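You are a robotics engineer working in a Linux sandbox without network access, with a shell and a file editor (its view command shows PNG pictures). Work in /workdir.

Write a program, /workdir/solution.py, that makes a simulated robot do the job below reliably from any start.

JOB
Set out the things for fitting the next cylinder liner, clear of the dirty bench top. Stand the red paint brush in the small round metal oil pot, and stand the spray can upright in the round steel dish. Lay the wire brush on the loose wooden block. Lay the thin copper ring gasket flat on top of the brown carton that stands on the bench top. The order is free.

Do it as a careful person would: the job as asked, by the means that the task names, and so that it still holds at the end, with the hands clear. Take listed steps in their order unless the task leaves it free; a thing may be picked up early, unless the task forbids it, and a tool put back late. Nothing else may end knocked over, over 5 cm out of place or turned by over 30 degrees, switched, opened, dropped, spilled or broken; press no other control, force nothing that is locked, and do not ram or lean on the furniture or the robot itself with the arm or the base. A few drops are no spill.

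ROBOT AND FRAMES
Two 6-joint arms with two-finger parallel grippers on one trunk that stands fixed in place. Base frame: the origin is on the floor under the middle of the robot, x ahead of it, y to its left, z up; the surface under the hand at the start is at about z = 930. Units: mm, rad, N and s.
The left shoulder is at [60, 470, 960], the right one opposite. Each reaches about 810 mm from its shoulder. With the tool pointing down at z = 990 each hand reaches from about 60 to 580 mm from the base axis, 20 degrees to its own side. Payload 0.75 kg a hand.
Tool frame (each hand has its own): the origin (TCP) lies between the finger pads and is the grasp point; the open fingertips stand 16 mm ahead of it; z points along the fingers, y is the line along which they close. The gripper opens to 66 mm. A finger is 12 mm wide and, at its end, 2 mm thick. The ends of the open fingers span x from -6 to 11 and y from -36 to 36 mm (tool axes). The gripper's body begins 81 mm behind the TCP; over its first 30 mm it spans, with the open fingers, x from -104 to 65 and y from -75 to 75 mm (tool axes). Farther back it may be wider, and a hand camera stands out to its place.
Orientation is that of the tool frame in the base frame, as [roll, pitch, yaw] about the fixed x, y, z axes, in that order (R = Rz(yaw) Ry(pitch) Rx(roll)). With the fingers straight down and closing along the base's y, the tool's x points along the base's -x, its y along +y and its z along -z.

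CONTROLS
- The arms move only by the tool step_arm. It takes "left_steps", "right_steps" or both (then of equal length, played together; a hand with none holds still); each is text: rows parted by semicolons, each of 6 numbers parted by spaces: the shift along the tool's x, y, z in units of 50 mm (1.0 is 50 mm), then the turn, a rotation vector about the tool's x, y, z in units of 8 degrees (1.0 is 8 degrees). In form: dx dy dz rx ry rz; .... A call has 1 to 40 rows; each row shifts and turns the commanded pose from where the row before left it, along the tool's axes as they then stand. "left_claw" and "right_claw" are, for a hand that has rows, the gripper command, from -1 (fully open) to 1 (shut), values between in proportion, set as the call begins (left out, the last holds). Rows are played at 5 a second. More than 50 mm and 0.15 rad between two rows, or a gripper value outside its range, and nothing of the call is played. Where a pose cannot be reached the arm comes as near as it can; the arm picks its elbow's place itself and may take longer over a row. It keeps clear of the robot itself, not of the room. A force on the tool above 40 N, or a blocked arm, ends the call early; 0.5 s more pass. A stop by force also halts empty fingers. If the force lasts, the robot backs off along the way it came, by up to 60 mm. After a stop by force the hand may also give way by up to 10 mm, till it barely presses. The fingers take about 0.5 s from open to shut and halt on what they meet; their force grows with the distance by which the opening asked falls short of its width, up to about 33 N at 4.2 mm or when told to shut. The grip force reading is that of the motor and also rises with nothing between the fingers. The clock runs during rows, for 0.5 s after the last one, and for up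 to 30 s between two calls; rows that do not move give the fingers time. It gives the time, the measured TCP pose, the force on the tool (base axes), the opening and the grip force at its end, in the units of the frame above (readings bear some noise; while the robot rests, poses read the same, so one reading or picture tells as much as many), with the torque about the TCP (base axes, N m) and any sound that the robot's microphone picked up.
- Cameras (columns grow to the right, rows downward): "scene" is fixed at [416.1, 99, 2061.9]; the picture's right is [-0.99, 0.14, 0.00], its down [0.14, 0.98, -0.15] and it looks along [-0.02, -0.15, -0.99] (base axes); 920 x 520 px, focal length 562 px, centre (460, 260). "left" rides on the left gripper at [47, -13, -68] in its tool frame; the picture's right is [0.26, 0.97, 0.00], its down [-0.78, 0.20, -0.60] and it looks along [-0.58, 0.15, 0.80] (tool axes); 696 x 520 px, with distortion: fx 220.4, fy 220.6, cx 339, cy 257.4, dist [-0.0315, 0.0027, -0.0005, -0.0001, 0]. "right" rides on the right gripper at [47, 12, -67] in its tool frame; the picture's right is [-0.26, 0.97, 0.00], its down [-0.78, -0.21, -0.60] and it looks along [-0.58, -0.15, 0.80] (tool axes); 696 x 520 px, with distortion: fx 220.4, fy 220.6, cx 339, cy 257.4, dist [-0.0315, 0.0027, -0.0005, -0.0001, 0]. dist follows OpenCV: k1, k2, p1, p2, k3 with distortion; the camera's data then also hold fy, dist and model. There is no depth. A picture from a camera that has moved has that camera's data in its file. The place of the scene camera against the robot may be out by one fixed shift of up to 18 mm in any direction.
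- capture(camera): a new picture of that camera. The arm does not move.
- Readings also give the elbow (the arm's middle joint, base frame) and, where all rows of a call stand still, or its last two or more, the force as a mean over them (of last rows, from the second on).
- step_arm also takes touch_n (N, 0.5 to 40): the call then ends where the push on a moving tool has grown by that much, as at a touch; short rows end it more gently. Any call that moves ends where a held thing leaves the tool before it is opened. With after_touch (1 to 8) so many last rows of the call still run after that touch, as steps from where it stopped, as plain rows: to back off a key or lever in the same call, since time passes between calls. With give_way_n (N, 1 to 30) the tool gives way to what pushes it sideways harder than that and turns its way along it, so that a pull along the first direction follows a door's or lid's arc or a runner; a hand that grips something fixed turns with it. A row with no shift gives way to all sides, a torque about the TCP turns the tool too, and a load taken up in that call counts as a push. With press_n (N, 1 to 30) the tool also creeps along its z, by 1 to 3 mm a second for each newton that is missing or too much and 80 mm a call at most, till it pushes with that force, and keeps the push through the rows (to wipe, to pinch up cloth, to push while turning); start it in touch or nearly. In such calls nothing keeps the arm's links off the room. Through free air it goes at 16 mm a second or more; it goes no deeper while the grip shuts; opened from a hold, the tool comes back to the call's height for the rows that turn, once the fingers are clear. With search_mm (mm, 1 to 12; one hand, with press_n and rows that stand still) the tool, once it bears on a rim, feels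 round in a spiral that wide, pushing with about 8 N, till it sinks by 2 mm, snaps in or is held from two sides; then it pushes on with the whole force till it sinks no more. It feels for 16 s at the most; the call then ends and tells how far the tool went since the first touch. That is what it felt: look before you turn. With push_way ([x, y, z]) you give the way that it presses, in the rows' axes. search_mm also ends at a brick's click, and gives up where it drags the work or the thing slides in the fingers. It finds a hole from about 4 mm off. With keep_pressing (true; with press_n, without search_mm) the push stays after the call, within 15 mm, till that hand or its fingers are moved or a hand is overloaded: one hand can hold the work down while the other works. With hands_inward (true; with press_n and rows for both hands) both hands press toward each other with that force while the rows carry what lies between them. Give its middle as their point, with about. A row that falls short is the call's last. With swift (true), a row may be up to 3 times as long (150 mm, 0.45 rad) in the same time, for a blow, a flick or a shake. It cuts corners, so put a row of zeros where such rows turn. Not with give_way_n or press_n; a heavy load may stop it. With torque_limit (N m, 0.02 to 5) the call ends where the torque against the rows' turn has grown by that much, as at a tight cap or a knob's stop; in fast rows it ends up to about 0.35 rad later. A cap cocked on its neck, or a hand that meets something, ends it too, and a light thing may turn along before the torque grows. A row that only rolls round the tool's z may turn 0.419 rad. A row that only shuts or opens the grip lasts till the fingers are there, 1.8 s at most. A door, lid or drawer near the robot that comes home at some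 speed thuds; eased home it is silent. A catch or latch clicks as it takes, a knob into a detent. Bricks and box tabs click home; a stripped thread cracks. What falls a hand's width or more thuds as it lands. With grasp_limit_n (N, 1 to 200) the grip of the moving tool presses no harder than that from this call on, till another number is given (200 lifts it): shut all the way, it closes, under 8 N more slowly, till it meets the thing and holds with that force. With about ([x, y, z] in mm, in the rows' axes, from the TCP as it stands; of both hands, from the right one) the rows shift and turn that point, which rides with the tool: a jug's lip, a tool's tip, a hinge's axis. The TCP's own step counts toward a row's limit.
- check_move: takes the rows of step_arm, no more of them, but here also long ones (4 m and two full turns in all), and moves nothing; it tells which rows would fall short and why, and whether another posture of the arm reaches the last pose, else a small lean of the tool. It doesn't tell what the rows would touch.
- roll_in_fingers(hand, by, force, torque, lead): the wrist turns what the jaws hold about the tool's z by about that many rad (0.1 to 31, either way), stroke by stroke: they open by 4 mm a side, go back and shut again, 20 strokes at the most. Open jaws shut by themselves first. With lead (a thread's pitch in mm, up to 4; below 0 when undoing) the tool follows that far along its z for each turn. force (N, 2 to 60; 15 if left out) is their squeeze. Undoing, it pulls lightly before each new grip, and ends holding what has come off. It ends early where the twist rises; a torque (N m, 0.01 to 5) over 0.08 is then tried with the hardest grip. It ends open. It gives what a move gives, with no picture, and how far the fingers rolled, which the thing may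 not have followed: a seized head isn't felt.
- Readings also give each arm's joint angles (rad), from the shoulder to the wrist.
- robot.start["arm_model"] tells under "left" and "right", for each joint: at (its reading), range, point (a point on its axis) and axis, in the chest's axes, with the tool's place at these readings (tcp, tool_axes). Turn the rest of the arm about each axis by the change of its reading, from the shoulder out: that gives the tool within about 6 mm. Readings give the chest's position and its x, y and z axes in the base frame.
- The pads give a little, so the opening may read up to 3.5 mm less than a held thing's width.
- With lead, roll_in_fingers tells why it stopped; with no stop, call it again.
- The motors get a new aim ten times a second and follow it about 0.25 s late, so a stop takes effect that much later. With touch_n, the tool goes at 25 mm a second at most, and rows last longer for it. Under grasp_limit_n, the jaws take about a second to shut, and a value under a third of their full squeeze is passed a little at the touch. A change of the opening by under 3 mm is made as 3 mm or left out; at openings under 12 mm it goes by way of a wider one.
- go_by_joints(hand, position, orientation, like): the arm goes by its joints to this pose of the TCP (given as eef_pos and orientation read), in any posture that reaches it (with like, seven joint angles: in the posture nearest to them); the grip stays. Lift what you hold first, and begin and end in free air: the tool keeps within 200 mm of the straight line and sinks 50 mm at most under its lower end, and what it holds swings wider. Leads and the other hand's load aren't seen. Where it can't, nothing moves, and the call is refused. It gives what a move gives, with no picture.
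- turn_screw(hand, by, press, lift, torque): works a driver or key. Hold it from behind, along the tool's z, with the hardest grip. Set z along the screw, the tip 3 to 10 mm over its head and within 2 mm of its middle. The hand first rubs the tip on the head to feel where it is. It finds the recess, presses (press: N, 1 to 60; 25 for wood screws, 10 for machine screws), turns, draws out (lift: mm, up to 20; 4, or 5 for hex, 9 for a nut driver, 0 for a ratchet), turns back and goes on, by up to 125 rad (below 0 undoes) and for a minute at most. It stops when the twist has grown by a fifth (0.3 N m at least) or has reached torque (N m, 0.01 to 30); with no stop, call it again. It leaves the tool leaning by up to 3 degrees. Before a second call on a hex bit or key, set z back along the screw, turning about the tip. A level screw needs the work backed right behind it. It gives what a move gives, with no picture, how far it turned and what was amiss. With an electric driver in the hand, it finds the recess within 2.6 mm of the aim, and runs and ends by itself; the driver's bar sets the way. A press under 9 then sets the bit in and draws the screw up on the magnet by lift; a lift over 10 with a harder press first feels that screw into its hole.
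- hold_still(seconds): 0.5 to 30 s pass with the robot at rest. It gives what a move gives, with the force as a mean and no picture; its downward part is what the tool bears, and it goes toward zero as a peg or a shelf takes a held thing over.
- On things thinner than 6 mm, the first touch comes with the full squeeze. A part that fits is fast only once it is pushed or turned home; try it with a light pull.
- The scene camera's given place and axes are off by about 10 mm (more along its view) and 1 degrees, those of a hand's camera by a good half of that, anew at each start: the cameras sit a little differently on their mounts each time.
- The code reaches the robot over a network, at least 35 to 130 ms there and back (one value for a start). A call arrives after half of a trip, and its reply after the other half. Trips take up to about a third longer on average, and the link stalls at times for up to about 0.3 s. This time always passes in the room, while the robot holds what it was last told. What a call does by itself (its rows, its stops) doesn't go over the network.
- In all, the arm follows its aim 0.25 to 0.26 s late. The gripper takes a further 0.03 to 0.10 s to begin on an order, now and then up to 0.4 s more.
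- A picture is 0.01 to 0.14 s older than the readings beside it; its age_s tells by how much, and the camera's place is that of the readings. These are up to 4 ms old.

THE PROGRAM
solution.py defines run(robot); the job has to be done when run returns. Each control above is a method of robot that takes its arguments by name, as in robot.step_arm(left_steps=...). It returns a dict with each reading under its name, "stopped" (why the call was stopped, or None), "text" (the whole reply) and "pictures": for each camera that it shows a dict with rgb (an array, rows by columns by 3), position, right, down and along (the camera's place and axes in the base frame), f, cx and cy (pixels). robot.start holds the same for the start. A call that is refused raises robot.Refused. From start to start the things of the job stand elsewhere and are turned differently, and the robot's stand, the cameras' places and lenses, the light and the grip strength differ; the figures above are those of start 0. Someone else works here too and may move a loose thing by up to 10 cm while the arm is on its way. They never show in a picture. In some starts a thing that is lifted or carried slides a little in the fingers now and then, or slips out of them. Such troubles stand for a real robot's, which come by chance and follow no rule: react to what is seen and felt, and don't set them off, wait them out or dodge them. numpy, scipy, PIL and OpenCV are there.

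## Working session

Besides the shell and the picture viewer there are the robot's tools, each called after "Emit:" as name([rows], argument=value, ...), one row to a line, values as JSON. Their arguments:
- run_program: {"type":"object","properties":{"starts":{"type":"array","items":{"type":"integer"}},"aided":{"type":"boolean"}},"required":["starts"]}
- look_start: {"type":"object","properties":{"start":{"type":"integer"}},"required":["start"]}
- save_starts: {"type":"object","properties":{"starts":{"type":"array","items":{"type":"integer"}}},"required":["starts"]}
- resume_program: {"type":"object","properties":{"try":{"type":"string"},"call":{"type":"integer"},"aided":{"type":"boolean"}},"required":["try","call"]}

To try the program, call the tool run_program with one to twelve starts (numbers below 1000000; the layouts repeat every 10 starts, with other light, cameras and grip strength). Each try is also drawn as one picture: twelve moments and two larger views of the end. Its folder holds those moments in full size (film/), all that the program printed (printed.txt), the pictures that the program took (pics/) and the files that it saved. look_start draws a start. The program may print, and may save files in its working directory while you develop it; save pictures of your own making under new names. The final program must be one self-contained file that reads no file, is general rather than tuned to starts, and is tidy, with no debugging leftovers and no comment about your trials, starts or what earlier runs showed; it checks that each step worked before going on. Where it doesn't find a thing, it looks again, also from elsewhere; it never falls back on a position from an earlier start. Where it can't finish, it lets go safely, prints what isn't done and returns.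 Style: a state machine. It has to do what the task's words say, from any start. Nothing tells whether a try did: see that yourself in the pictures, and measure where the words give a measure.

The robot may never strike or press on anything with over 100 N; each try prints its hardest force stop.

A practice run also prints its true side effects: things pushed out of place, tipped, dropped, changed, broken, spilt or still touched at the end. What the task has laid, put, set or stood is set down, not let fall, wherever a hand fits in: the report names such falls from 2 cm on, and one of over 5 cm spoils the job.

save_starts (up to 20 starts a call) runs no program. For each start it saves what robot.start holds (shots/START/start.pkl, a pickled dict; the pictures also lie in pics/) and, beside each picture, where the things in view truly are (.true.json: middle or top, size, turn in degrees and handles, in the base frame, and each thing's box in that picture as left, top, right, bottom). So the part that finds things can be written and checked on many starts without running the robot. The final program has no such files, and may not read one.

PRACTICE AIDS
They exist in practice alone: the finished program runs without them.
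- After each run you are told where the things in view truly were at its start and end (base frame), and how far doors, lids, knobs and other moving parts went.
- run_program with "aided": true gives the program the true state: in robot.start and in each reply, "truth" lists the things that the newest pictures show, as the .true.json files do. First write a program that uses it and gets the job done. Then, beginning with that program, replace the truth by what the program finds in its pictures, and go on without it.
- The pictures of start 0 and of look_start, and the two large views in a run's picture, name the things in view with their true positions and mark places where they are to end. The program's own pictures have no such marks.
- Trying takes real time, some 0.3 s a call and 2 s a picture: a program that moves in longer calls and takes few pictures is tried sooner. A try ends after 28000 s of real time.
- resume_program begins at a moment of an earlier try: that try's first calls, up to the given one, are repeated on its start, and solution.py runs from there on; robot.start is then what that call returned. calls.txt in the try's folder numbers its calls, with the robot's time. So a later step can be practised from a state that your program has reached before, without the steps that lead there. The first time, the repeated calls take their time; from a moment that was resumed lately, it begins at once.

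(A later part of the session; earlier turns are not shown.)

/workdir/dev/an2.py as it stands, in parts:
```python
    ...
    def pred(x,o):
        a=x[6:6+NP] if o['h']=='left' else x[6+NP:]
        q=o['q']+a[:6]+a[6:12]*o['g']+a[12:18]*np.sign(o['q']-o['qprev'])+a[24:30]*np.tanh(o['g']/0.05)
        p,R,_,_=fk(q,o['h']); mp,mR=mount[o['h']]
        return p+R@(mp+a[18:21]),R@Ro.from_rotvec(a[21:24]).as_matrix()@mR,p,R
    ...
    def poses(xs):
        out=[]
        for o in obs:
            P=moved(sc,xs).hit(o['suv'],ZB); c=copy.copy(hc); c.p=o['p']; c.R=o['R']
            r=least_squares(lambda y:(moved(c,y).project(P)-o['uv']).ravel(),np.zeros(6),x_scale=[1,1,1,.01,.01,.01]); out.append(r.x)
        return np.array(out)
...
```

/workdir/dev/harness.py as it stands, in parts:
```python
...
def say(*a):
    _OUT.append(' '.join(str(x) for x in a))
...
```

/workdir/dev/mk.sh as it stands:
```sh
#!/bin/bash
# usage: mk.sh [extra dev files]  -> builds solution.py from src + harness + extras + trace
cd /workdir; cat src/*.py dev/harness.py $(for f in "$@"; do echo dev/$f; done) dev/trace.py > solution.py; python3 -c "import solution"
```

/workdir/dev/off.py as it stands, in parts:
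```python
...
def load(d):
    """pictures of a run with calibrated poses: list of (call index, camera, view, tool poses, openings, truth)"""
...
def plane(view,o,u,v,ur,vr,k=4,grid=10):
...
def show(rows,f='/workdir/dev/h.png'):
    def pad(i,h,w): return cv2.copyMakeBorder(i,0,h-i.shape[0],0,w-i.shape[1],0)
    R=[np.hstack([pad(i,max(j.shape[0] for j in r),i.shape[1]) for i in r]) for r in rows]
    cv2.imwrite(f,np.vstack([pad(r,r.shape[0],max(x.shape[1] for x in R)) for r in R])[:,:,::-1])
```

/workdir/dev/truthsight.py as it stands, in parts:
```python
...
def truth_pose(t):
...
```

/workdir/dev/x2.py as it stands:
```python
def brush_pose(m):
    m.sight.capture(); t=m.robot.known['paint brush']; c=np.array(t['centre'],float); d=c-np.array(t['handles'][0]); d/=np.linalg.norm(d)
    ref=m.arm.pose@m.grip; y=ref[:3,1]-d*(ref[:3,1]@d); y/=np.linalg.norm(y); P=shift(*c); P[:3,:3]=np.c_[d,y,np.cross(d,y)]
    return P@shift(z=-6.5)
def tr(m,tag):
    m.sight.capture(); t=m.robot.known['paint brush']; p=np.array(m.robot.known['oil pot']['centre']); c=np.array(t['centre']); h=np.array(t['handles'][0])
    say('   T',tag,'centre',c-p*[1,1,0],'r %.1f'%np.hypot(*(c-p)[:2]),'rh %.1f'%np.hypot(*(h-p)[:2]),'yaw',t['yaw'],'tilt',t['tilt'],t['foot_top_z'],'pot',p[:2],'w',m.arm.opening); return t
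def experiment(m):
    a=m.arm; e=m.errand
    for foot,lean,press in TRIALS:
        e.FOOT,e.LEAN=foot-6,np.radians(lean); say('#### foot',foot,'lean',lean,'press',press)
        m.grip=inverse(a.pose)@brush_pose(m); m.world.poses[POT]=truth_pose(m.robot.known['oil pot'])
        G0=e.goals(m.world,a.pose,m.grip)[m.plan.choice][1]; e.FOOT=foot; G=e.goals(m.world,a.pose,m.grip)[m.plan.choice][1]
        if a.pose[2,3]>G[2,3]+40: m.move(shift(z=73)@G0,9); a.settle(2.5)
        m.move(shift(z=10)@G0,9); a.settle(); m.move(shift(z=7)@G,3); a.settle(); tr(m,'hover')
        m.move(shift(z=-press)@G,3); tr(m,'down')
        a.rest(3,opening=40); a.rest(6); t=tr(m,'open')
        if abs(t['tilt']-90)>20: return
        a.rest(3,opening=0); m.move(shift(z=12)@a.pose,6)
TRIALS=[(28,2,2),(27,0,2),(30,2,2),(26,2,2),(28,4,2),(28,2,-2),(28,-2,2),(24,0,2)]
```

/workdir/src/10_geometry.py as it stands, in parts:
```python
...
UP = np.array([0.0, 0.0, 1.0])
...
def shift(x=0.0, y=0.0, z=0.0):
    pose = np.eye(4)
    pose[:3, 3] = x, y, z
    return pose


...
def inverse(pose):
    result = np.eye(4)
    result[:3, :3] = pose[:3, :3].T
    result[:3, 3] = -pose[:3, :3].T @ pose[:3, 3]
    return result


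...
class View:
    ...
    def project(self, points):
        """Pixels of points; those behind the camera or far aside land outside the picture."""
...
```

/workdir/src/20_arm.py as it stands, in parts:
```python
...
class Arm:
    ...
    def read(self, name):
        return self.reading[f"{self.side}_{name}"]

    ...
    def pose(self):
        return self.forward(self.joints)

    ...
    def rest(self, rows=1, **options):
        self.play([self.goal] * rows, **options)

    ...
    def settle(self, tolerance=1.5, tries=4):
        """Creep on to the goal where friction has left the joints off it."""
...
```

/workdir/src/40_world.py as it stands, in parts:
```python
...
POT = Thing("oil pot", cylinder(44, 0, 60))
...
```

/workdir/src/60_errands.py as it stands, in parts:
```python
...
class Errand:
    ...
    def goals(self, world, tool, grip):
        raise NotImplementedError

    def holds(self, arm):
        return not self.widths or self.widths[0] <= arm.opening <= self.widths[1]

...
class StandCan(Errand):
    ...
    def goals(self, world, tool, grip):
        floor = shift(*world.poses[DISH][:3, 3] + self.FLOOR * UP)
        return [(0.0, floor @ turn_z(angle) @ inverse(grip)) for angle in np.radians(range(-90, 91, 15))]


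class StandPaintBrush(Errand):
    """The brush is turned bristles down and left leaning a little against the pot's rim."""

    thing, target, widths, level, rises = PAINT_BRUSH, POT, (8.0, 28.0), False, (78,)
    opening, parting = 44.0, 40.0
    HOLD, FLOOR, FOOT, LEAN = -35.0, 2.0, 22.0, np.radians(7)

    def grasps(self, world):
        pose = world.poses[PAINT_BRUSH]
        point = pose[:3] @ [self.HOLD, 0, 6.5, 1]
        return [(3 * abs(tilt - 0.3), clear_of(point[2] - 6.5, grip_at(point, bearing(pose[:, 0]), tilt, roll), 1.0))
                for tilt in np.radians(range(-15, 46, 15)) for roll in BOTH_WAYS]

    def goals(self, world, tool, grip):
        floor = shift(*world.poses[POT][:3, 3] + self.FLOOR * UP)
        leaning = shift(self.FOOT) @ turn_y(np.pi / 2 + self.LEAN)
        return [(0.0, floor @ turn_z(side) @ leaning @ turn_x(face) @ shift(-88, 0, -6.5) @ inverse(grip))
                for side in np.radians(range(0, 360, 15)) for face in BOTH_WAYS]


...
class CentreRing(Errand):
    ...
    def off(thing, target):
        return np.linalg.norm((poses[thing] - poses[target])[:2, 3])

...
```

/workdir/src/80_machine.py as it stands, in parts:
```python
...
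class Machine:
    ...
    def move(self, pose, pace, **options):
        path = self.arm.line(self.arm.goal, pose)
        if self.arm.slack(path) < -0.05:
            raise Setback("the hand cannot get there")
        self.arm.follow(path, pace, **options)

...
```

```bash
cd /workdir; cut -c1-140 runs/011_start2/notes.txt; python3 - <<'E'
import pickle
L=pickle.load(open('/workdir/runs/011_start2/log.pkl','rb'))
print([(i,list(r.get('pictures',{}))) for i,(n,k,r) in enumerate(L) if r.get('pictures')])
E
```

```text
#### foot 28 lean 2 press 2
   94 r 11 t 195.2 [ 585.3  -38.2 1131.9] err [-2.  -3.7 11.1] [ 0.7 -0.6 -0.6] F [19.1, 23.3, 4.7] w 17.0 32.6  
   95 r 5 t 196.8 [ 586.6  -34.8 1125.2] err [-0.8 -0.3  4.4] [ 0.4 -0.5  0. ] F [-9.2, -10.2, -0.4] w 17.0 33.5  
   96 r 5 t 198.4 [ 586.9  -33.8 1121.6] err [-0.5  0.7  0.8] [-0.   0.2  0.1] F [-10.9, -14.2, -3.8] w 17.0 33.4  
   97 r 11 t 201.3 [ 587.7  -35.5 1059.9] err [ 0.4 -1.   2.1] [ 0.  -0.2 -0.3] F [3.0, 4.9, 5.2] w 17.0 32.4  
   98 r 5 t 202.9 [ 587.8  -34.8 1058.7] err [ 0.4 -0.3  0.9] [-0.1 -0.2  0. ] F [2.5, 3.6, 4.8] w 17.0 33.1  
   99 r 6 t 204.7 [ 591.4  -33.  1052.1] err [-1.7 -0.  -2.7] [0.  0.2 0.3] F [-15.4, -16.2, -0.8] w 17.0 32.7  
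   100 r 5 t 206.3 [ 594.   -32.3 1054.2] err [ 0.9  0.7 -0.5] [-0.   0.   0.2] F [-11.2, -13.2, -0.1] w 17.0 32.5  
   T hover centre [  28.    8. 1027.] r 29.1 rh 31.3 yaw -173.0 tilt 88 [938.0, 1115.0] pot [575. -28.] w 17.0
   102 r 7 t 208.5 [ 593.9  -33.  1049.5] err [ 0.8 -0.1  3.7] [-0.2 -0.5  0. ] F [5.2, 6.3, 8.1] w 17.0 32.8  
   T down centre [  28.    7. 1022.] r 28.9 rh 31.0 yaw -163.0 tilt 88 [934.0, 1110.0] pot [575. -28.] w 17.0
   104 r 3 t 210.4 [ 593.8  -33.  1049.6] err [ 0.7 -0.1  3.8] [-0.3 -0.5  0.1] F [-4.8, -6.3, -2.2] w 40.0 0.0  
   105 r 6 t 212.3 [ 593.9  -33.  1049.9] err [ 0.8 -0.1  4.1] [-0.3 -0.5 -0.1] F [-5.3, -5.3, -0.3] w 40.0 0.0  
   T open centre [  29.    7. 1022.] r 29.8 rh 33.0 yaw -163.0 tilt 88 [934.0, 1110.0] pot [575. -28.] w 40.0
   107 r 3 t 213.8 [ 593.8  -32.9 1049.9] err [0.7 0.  4.1] [-0.3 -0.4  0. ] F [-5.8, -5.8, -0.3] w 17.0 33.5  
   108 r 6 t 215.6 [ 593.8  -34.3 1064.7] err [-0.1 -1.4  2.8] [-0.1 -0.2 -0.1] F [-0.7, -2.7, -8.3] w 17.0 32.7  
#### foot 27 lean 0 press 2
   110 r 8 t 218.0 [ 584.1  -35.3 1057.8] err [0.1 0.1 0.8] [-0.1  0.3 -0.2] F [16.6, 18.6, -2.3] w 17.0 33.1  
   111 r 6 t 219.8 [ 589.4  -32.4 1056.2] err [-0.4  1.5  2.2] [ 0.3 -0.6  0.2] F [-4.9, -2.8, 2.1] w 17.0 33.3  
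   112 r 5 t 221.4 [ 590.1  -33.  1055.5] err [0.3 0.8 1.4] [ 0.  -0.4 -0. ] F [-12.1, -14.8, -1.1] w 17.0 32.8  
   113 r 5 t 223.0 [ 590.   -35.4 1053.3] err [ 0.2 -1.6 -0.7] [-0.4  0.1 -0.1] F [15.1, 19.4, -2.6] w 17.0 32.7  
   114 r 5 t 224.7 [ 590.1  -34.5 1054.6] err [ 0.3 -0.7  0.5] [ 0.2 -0.2  0.2] F [-4.3, -4.4, 2.7] w 17.0 32.7  
   T hover centre [  26.    7. 1027.] r 26.9 rh 26.7 yaw 52.0 tilt 91 [939.0, 1116.0] pot [576. -28.] w 17.0
   116 r 7 t 226.9 [ 589.3  -34.7 1048.9] err [-0.5 -0.9  3.9] [-0.3 -0.5 -0.1] F [3.9, 4.0, 7.5] w 17.0 33.3  
   T down centre [  25.    6. 1022.] r 25.7 rh 25.7 yaw 16.0 tilt 91 [934.0, 1110.0] pot [576. -28.] w 17.0
   118 r 3 t 228.9 [ 589.3  -34.8 1049.1] err [-0.5 -1.   4.1] [-0.3 -0.5 -0. ] F [-3.9, -5.7, -1.0] w 40.0 0.1  
   119 r 6 t 230.7 [ 589.3  -34.7 1049.3] err [-0.5 -0.9  4.3] [-0.3 -0.5 -0.1] F [-3.1, -4.2, -1.2] w 40.0 0.1  
   T open centre [ -15.   -6. 1013.] r 16.2 rh 40.2 yaw 17.0 tilt 118 [932.0, 1094.0] pot [576. -28.] w 40.0
cpu 0.336300771
[(0, ['right']), (1, ['scene']), (9, ['scene']), (11, ['scene']), (14, ['scene']), (17, ['scene']), (23, ['scene']), (25, ['scene']), (28, ['scene'])]
```

View /workdir/runs/011_start2/film.png

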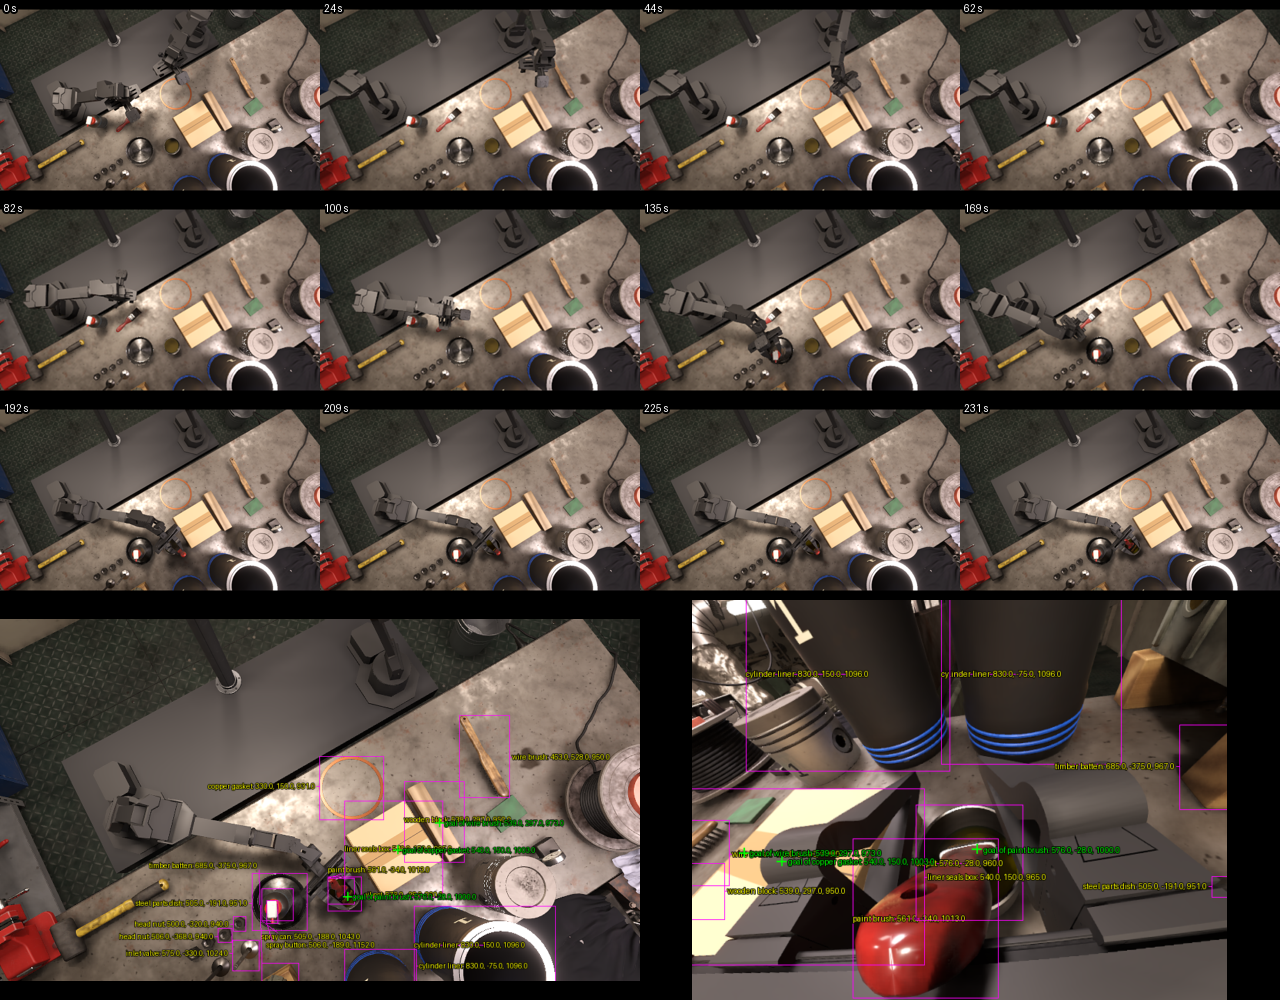

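```bash
cd /workdir && sed -i 's/HOLD, FLOOR, FOOT, LEAN = -35.0, 2.0,/HOLD, FLOOR, FOOT, LEAN = -35.0, 4.0,/' src/60_errands.py && python3 - <<'E'
p='dev/x2.py'; s=open(p).read()
s=s[:s.index('def experiment')].replace("'pot',p[:2]","'pot',p,m.robot.known['oil pot']['tilt']")+'''def experiment(m):
    a=m.arm; e=m.errand
    for lean,push,press in TRIALS:
        foot=29.5-56*np.tan(np.radians(lean)); e.LEAN=np.radians(lean); say('#### lean',lean,'push',push,'press',press)
        m.grip=inverse(a.pose)@brush_pose(m); m.world.poses[POT]=truth_pose(m.robot.known['oil pot'])
        e.FOOT=foot-5; G0=e.goals(m.world,a.pose,m.grip)[m.plan.choice][1]; e.FOOT=foot+push; G=e.goals(m.world,a.pose,m.grip)[m.plan.choice][1]
        if a.pose[2,3]>G[2,3]+40: m.move(shift(z=73)@G0,9); a.settle(2.5)
        m.move(shift(z=12)@G0,9); a.settle()
        m.move(shift(z=-press)@G,2); tr(m,'down')
        a.rest(3,opening=40); a.rest(6); t=tr(m,'open')
        if abs(t['tilt']-90)>20: return
        a.rest(3,opening=0); m.move(shift(z=12)@a.pose,6)
TRIALS=[(4,5,2),(3,5,2),(5,5,2),(4,2,2),(4,0,2),(4,5,-3),(4,-2,2),(6,5,2),(2,5,2),(7,5,2),(4,-4,2),(9,5,2),(11,5,2)]
'''
open(p,'w').write(s)
E
dev/mk.sh truthsight.py x2.py
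```

```text
(no output)
```

Emit:
resume_program(try="010_start2", call=92, aided=true)

```text
start 2: the program ran to its end; ended at 265 s after 51 calls; force stops 0; side effects: none; picture: runs/012_start2/film.png
truly, at the start (base frame, mm): paint brush middle [325.0, -168.0, 937.0], turned 103.0 degrees; oil pot middle [572.0, -28.0, 960.0], turned 106.0 degrees; spray can middle [259.0, -303.0, 1029.0], turned -1.0 degrees; steel parts dish middle [505.0, -191.0, 951.0], turned -81.0 degrees; wire brush middle [453.0, 528.0, 950.0], turned -6.0 degrees; wooden block middle [539.0, 297.0, 950.0], turned 177.0 degrees; copper gasket middle [330.0, 150.0, 931.0], turned -90.0 degrees; liner seals box middle [540.0, 150.0, 965.0], turned -90.0 degrees; spray button middle [260.0, -304.0, 1138.0], slid to -0.0 (shut 0.0, open 4.0); head nut middle [500.0, -320.0, 940.0], turned -90.0 degrees; spanner drawer middle [372.0, -185.0, 800.0], slid to 0.0 (shut 0.0, open 340.0); head nut middle [506.0, -368.0, 940.0], turned -73.0 degrees; inlet valve middle [575.0, -330.0, 1024.0], turned -90.0 degrees
truly, at the end (base frame, mm): paint brush middle [623.0, -12.0, 993.0], turned -163.0 degrees; oil pot middle [590.0, -22.0, 960.0], turned 106.0 degrees; spray can middle [505.0, -188.0, 1043.0], turned 13.0 degrees; steel parts dish middle [505.0, -191.0, 951.0], turned -81.0 degrees; wire brush middle [453.0, 528.0, 950.0], turned -6.0 degrees; wooden block middle [539.0, 297.0, 950.0], turned 177.0 degrees; copper gasket middle [330.0, 150.0, 931.0], turned -90.0 degrees; liner seals box middle [540.0, 150.0, 965.0], turned -90.0 degrees; spray button middle [506.0, -189.0, 1152.0], slid to -0.0 (shut 0.0, open 4.0); cylinder liner middle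 [830.0, -75.0, 1096.0], turned -75.0 degrees; cylinder liner middle [830.0, 150.0, 1096.0], turned -100.0 degrees; inlet valve middle [575.0, -330.0, 1024.0], turned -90.0 degrees; head nut middle [500.0, -320.0, 940.0], turned -90.0 degrees; timber batten middle [685.0, -375.0, 967.0], turned -90.0 degrees; head nut middle [506.0, -368.0, 940.0], turned -73.0 degrees; cylinder head middle [790.0, -375.0, 1067.0], turned -90.0 degrees
truly, parts that move: spray button slides from 0 (shut) to 4 (open) mm: -0 at the start, -0 to -0 on the way, -0 at the end; spanner drawer slides from 0 (shut) to 340 (open) mm: 0 at the start, 0 to 0 on the way, 0 at the end
```

```bash
cd /workdir; grep -E '####|T |Error' runs/012_start2/notes.txt | cut -c1-140
```

```text
#### lean 4 push 5 press 2
   T down centre [  30.    8. 1022.] r 31.0 rh 35.2 yaw -170.0 tilt 87 [934.0, 1111.0] pot [576. -28. 960.] 0 w 17.0
   T open centre [  30.    9. 1022.] r 31.3 rh 35.4 yaw -163.0 tilt 86 [934.0, 1110.0] pot [576. -28. 960.] 0 w 40.0
#### lean 3 push 5 press 2
   T down centre [  29.    8. 1022.] r 30.1 rh 32.3 yaw -165.0 tilt 88 [934.0, 1110.0] pot [581. -26. 960.] 0 w 17.0
   T open centre [  29.    9. 1022.] r 30.4 rh 32.3 yaw -163.0 tilt 88 [934.0, 1110.0] pot [581. -26. 960.] 0 w 40.0
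#### lean 5 push 5 press 2
   T down centre [  30.    9. 1023.] r 31.3 rh 36.4 yaw -170.0 tilt 85 [935.0, 1112.0] pot [588. -24. 960.] 0 w 17.0
   T open centre [  31.   11. 1022.] r 32.9 rh 38.9 yaw -162.0 tilt 84 [934.0, 1110.0] pot [588. -24. 960.] 0 w 40.0
#### lean 4 push 2 press 2
   T down centre [  30.    9. 1024.] r 31.3 rh 34.9 yaw 174.0 tilt 86 [935.0, 1112.0] pot [590. -23. 960.] 0 w 17.0
   T open centre [  31.   10. 1022.] r 32.6 rh 37.9 yaw -161.0 tilt 85 [934.0, 1110.0] pot [590. -22. 960.] 0 w 40.0
#### lean 4 push 0 press 2
   T down centre [  29.    8. 1022.] r 30.1 rh 34.2 yaw -163.0 tilt 86 [934.0, 1110.0] pot [590. -22. 960.] 0 w 17.0
   T open centre [ 33.  10. 993.] r 34.5 rh 74.0 yaw -163.0 tilt 40 [931.0, 1055.0] pot [590. -22. 960.] 0 w 40.0
```

```bash
cd /workdir && sed -i 's/^TRIALS=.*/TRIALS=[(4,5,2),(4,5,-3),(4,5,5),(2,5,2),(6,5,2),(3,5,0),(7,5,2),(1,5,2),(9,5,2)]/' dev/x2.py && echo '{"run":"010_start7","call":91}' > dev/resume.json; dev/mk.sh truthsight.py x2.py
```

```text
(no output)
```

Emit:
resume_program(try="010_start7", call=91, aided=true)

```text
start 7: the program ran to its end; ended at 267 s after 72 calls; force stops 0; side effects: none; picture: runs/013_start7/film.png
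truly, at the start (base frame, mm): paint brush middle [330.0, -282.0, 937.0], turned -99.0 degrees; oil pot middle [690.0, -158.0, 960.0], turned -8.0 degrees; spray can middle [409.0, -451.0, 1029.0], turned -5.0 degrees; steel parts dish middle [591.0, -353.0, 951.0], turned -97.0 degrees; wire brush middle [499.0, 268.0, 950.0], turned 14.0 degrees; wooden block middle [550.0, 120.0, 950.0], turned 0.0 degrees; copper gasket middle [380.0, 0.0, 931.0], turned -90.0 degrees; liner seals box middle [590.0, 0.0, 965.0], turned -90.0 degrees; spray button middle [410.0, -452.0, 1138.0], slid to -0.0 (shut 0.0, open 4.0); lamp switch middle [256.0, 722.0, 801.0], turned to 12.0 degrees (shut -12.0, open 12.0); spanner drawer middle [421.0, -335.0, 800.0], slid to 0.0 (shut 0.0, open 340.0)
truly, at the end (base frame, mm): paint brush middle [623.0, -167.0, 992.0], turned -1.0 degrees; oil pot middle [657.0, -167.0, 960.0], turned -6.0 degrees; spray can middle [593.0, -354.0, 1043.0], turned 26.0 degrees; steel parts dish middle [591.0, -353.0, 951.0], turned -97.0 degrees; wire brush middle [499.0, 268.0, 950.0], turned 14.0 degrees; wooden block middle [550.0, 120.0, 950.0], turned 0.0 degrees; copper gasket middle [380.0, 0.0, 931.0], turned -90.0 degrees; liner seals box middle [590.0, 0.0, 965.0], turned -90.0 degrees; spray button middle [594.0, -354.0, 1152.0], slid to -0.0 (shut 0.0, open 4.0); cylinder liner middle [880.0, -225.0, 1096.0], turned -75.0 degrees; cylinder liner middle [880.0, 0.0, 1096.0], turned -100.0 degrees; inlet valve middle [625.0, -480.0, 1024.0], turned -90.0 degrees; head nut middle [550.0, -470.0, 940.0], turned -90.0 degrees; head nut middle [556.0, -518.0, 940.0], turned -73.0 degrees; timber batten middle [735.0, -525.0, 967.0],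 turned -90.0 degrees; exhaust valve middle [625.0, -570.0, 1024.0], turned -90.0 degrees
truly, parts that move: spray button slides from 0 (shut) to 4 (open) mm: -0 at the start, -0 to -0 on the way, -0 at the end; lamp switch turns from -12 (shut) to 12 (open) degrees: 12 at the start, 12 to 12 on the way, 12 at the end; spanner drawer slides from 0 (shut) to 340 (open) mm: 0 at the start, 0 to 0 on the way, 0 at the end; vice jaw slides from 0 (shut) to 80 (open) mm: 0 at the start, 0 to 0 on the way, 0 at the end; gauge plunger slides from 0 (shut) to 10 (open) mm: 2 at the start, 2 to 2 on the way, 2 at the end
```

```bash
cd /workdir; grep -E '####|T |Error' runs/013_start7/notes.txt | cut -c1-140
```

```text
#### lean 4 push 5 press 2
   T down centre [ -33.    1. 1029.] r 33.0 rh 36.0 yaw 14.0 tilt 94 [940.0, 1118.0] pot [ 684. -159.  960.] 0 w 18.9
   T open centre [ -33.    2. 1022.] r 33.1 rh 38.1 yaw -2.0 tilt 96 [934.0, 1110.0] pot [ 683. -159.  960.] 0 w 39.9
#### lean 4 push 5 press -3
   T down centre [ -33.    2. 1029.] r 33.1 rh 36.1 yaw 2.0 tilt 95 [941.0, 1118.0] pot [ 677. -160.  960.] 0 w 20.6
   T open centre [ -34.    2. 1022.] r 34.1 rh 38.1 yaw -1.0 tilt 96 [934.0, 1110.0] pot [ 677. -160.  960.] 0 w 39.5
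#### lean 4 push 5 press 5
   T down centre [ -33.    2. 1022.] r 33.1 rh 37.1 yaw -2.0 tilt 95 [934.0, 1110.0] pot [ 674. -161.  960.] 0 w 22.4
   T open centre [ -33.    2. 1022.] r 33.1 rh 38.1 yaw -1.0 tilt 95 [934.0, 1110.0] pot [ 674. -161.  960.] 0 w 40.2
#### lean 2 push 5 press 2
   T down centre [ -30.    1. 1022.] r 30.0 rh 32.0 yaw -3.0 tilt 93 [934.0, 1110.0] pot [ 669. -163.  960.] 0 w 22.0
   T open centre [ -31.    1. 1022.] r 31.0 rh 33.0 yaw -1.0 tilt 93 [934.0, 1110.0] pot [ 669. -163.  960.] 0 w 40.2
#### lean 6 push 5 press 2
   T down centre [ -34.    1. 1022.] r 34.0 rh 40.0 yaw 2.0 tilt 97 [933.0, 1110.0] pot [ 665. -164.  960.] 0 w 22.0
   T open centre [ -35.    1. 1022.] r 35.0 rh 41.0 yaw -1.0 tilt 98 [933.0, 1110.0] pot [ 665. -164.  960.] 0 w 40.2
#### lean 3 push 5 press 0
   T down centre [ -32.    1. 1024.] r 32.0 rh 36.0 yaw 7.0 tilt 94 [935.0, 1112.0] pot [ 661. -166.  960.] 0 w 22.0
   T open centre [ -33.    2. 1022.] r 33.1 rh 36.1 yaw -1.0 tilt 95 [934.0, 1110.0] pot [ 661. -166.  960.] 0 w 40.2
#### lean 7 push 5 press 2
   T down centre [ -35.    0. 1022.] r 35.0 rh 42.0 yaw 1.0 tilt 99 [933.0, 1110.0] pot [ 657. -167.  960.] 0 w 22.4
   T open centre [-34.   0. 992.] r 34.0 rh 74.0 yaw -1.0 tilt 141 [931.0, 1053.0] pot [ 657. -167.  960.] 0 w 40.2
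```

```bash
cd /workdir && cat >> dev/off.py <<'E'
exec(open('/workdir/dev/truthsight.py').read().split('class Sight')[0])
E
cat > dev/c1.py <<'E'
exec(open('/workdir/dev/off.py').read())
rows=[]
def near(run,name,pred=lambda o:True,cam=None):
    out=[o for o in R[run] if o['cam']!='scene' and name in o['truth'] and pred(o)]
    def d(o):
        c=np.array(o['truth'][name]['centre']); v=o['view']; px=v.project(c)
        return np.linalg.norm(c-v.position)+(0 if v.holds(px,90) and px[1]<330 else 1e4)
    return sorted(out,key=d)
R={r:load(r)[0] for r in('010_start1','010_start7')}
def side(o,name,ur,vr,k):
    P=truth_pose(o['truth'][name]); d=P[:3,3]-o['view'].position; d[2]=0; d/=np.linalg.norm(d)
    return plane(o['view'],P[:3,3],np.cross(d,UP),UP,ur,vr,k)
row=[]
for r in R:
    os_=[o for o in R[r] if o['cam']=='right' and 'spray can' in o['truth'] and o['i']<60]
    def el(o):
        c=np.array(o['truth']['spray can']['centre']); v=o['view']; d=c-v.position
        return -d[2]/np.linalg.norm(d)+(0 if v.holds(v.project(c+[0,0,100]),10) and v.holds(v.project(c-[0,0,60]),10) else 9)+np.linalg.norm(d)/600
    os_.sort(key=el); row+= [side(o,'spray can',(-50,50),(-20,240),3) for o in os_[:3]]
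rows.append(row); show(rows)
E
python3 dev/c1.py
```

```text
(no output)
```

View /workdir/dev/h.png

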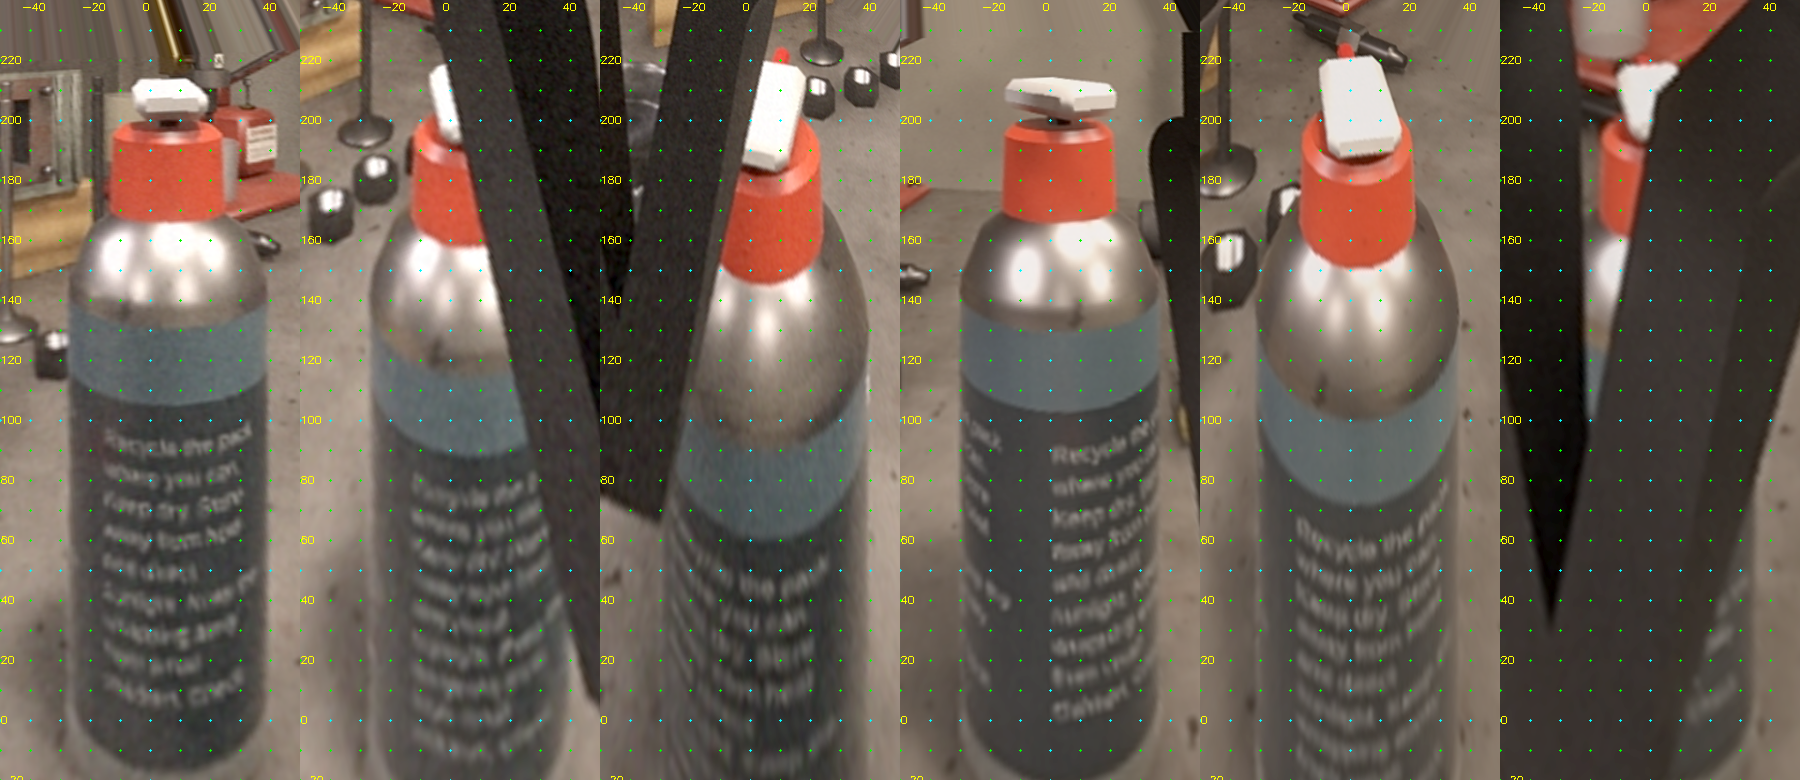

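```bash
cd /workdir && cat > dev/c2.py <<'E'
exec(open('/workdir/dev/c1.py').read().split('row=[]\nfor r in R')[0])
def top(o,name,z,ur,vr,k):
    P=truth_pose(o['truth'][name]); return plane(o['view'],(P@[0,0,z,1])[:3],P[:3,0],P[:3,1],ur,vr,k)
def best(run,name,lo,hi,n=2,slant=1.0):
    def f(o):
        c=np.array(o['truth'][name]['centre']); v=o['view']; d=c-v.position; px=v.project(c)
        return slant*d[2]/np.linalg.norm(d)+np.linalg.norm(d)/600+(0 if v.holds(px,70) and px[1]<270 else 9)
    return sorted([o for o in R[run] if o['cam']!='scene' and name in o['truth'] and lo<=o['i']<=hi],key=f)[:n]
rows=[[top(o,'wire brush',34,(-145,145),(-40,40),3) for o in best('010_start1','wire brush',0,130)],
      [top(o,'wooden block',40,(-145,145),(-50,50),3) for o in best('010_start7','wooden block',0,130)],
      [top(o,'paint brush',7,(-110,110),(-35,35),4) for o in best('010_start1','paint brush',0,97)],
      [top(o,'oil pot',60,(-70,70),(-70,70),3) for o in best('010_start1','oil pot',0,100)]+[top(o,'steel parts dish',42,(-100,100),(-100,100),2.3) for o in best('010_start7','steel parts dish',0,60)],
      [side(o,'oil pot',(-70,70),(-40,90),3) for o in best('010_start1','oil pot',0,100,2,-1)]+[side(o,'steel parts dish',(-100,100),(-60,90),2.3) for o in best('010_start7','steel parts dish',0,60,2,-1)]]
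show(rows)
E
python3 dev/c2.py
```

```text
(no output)
```

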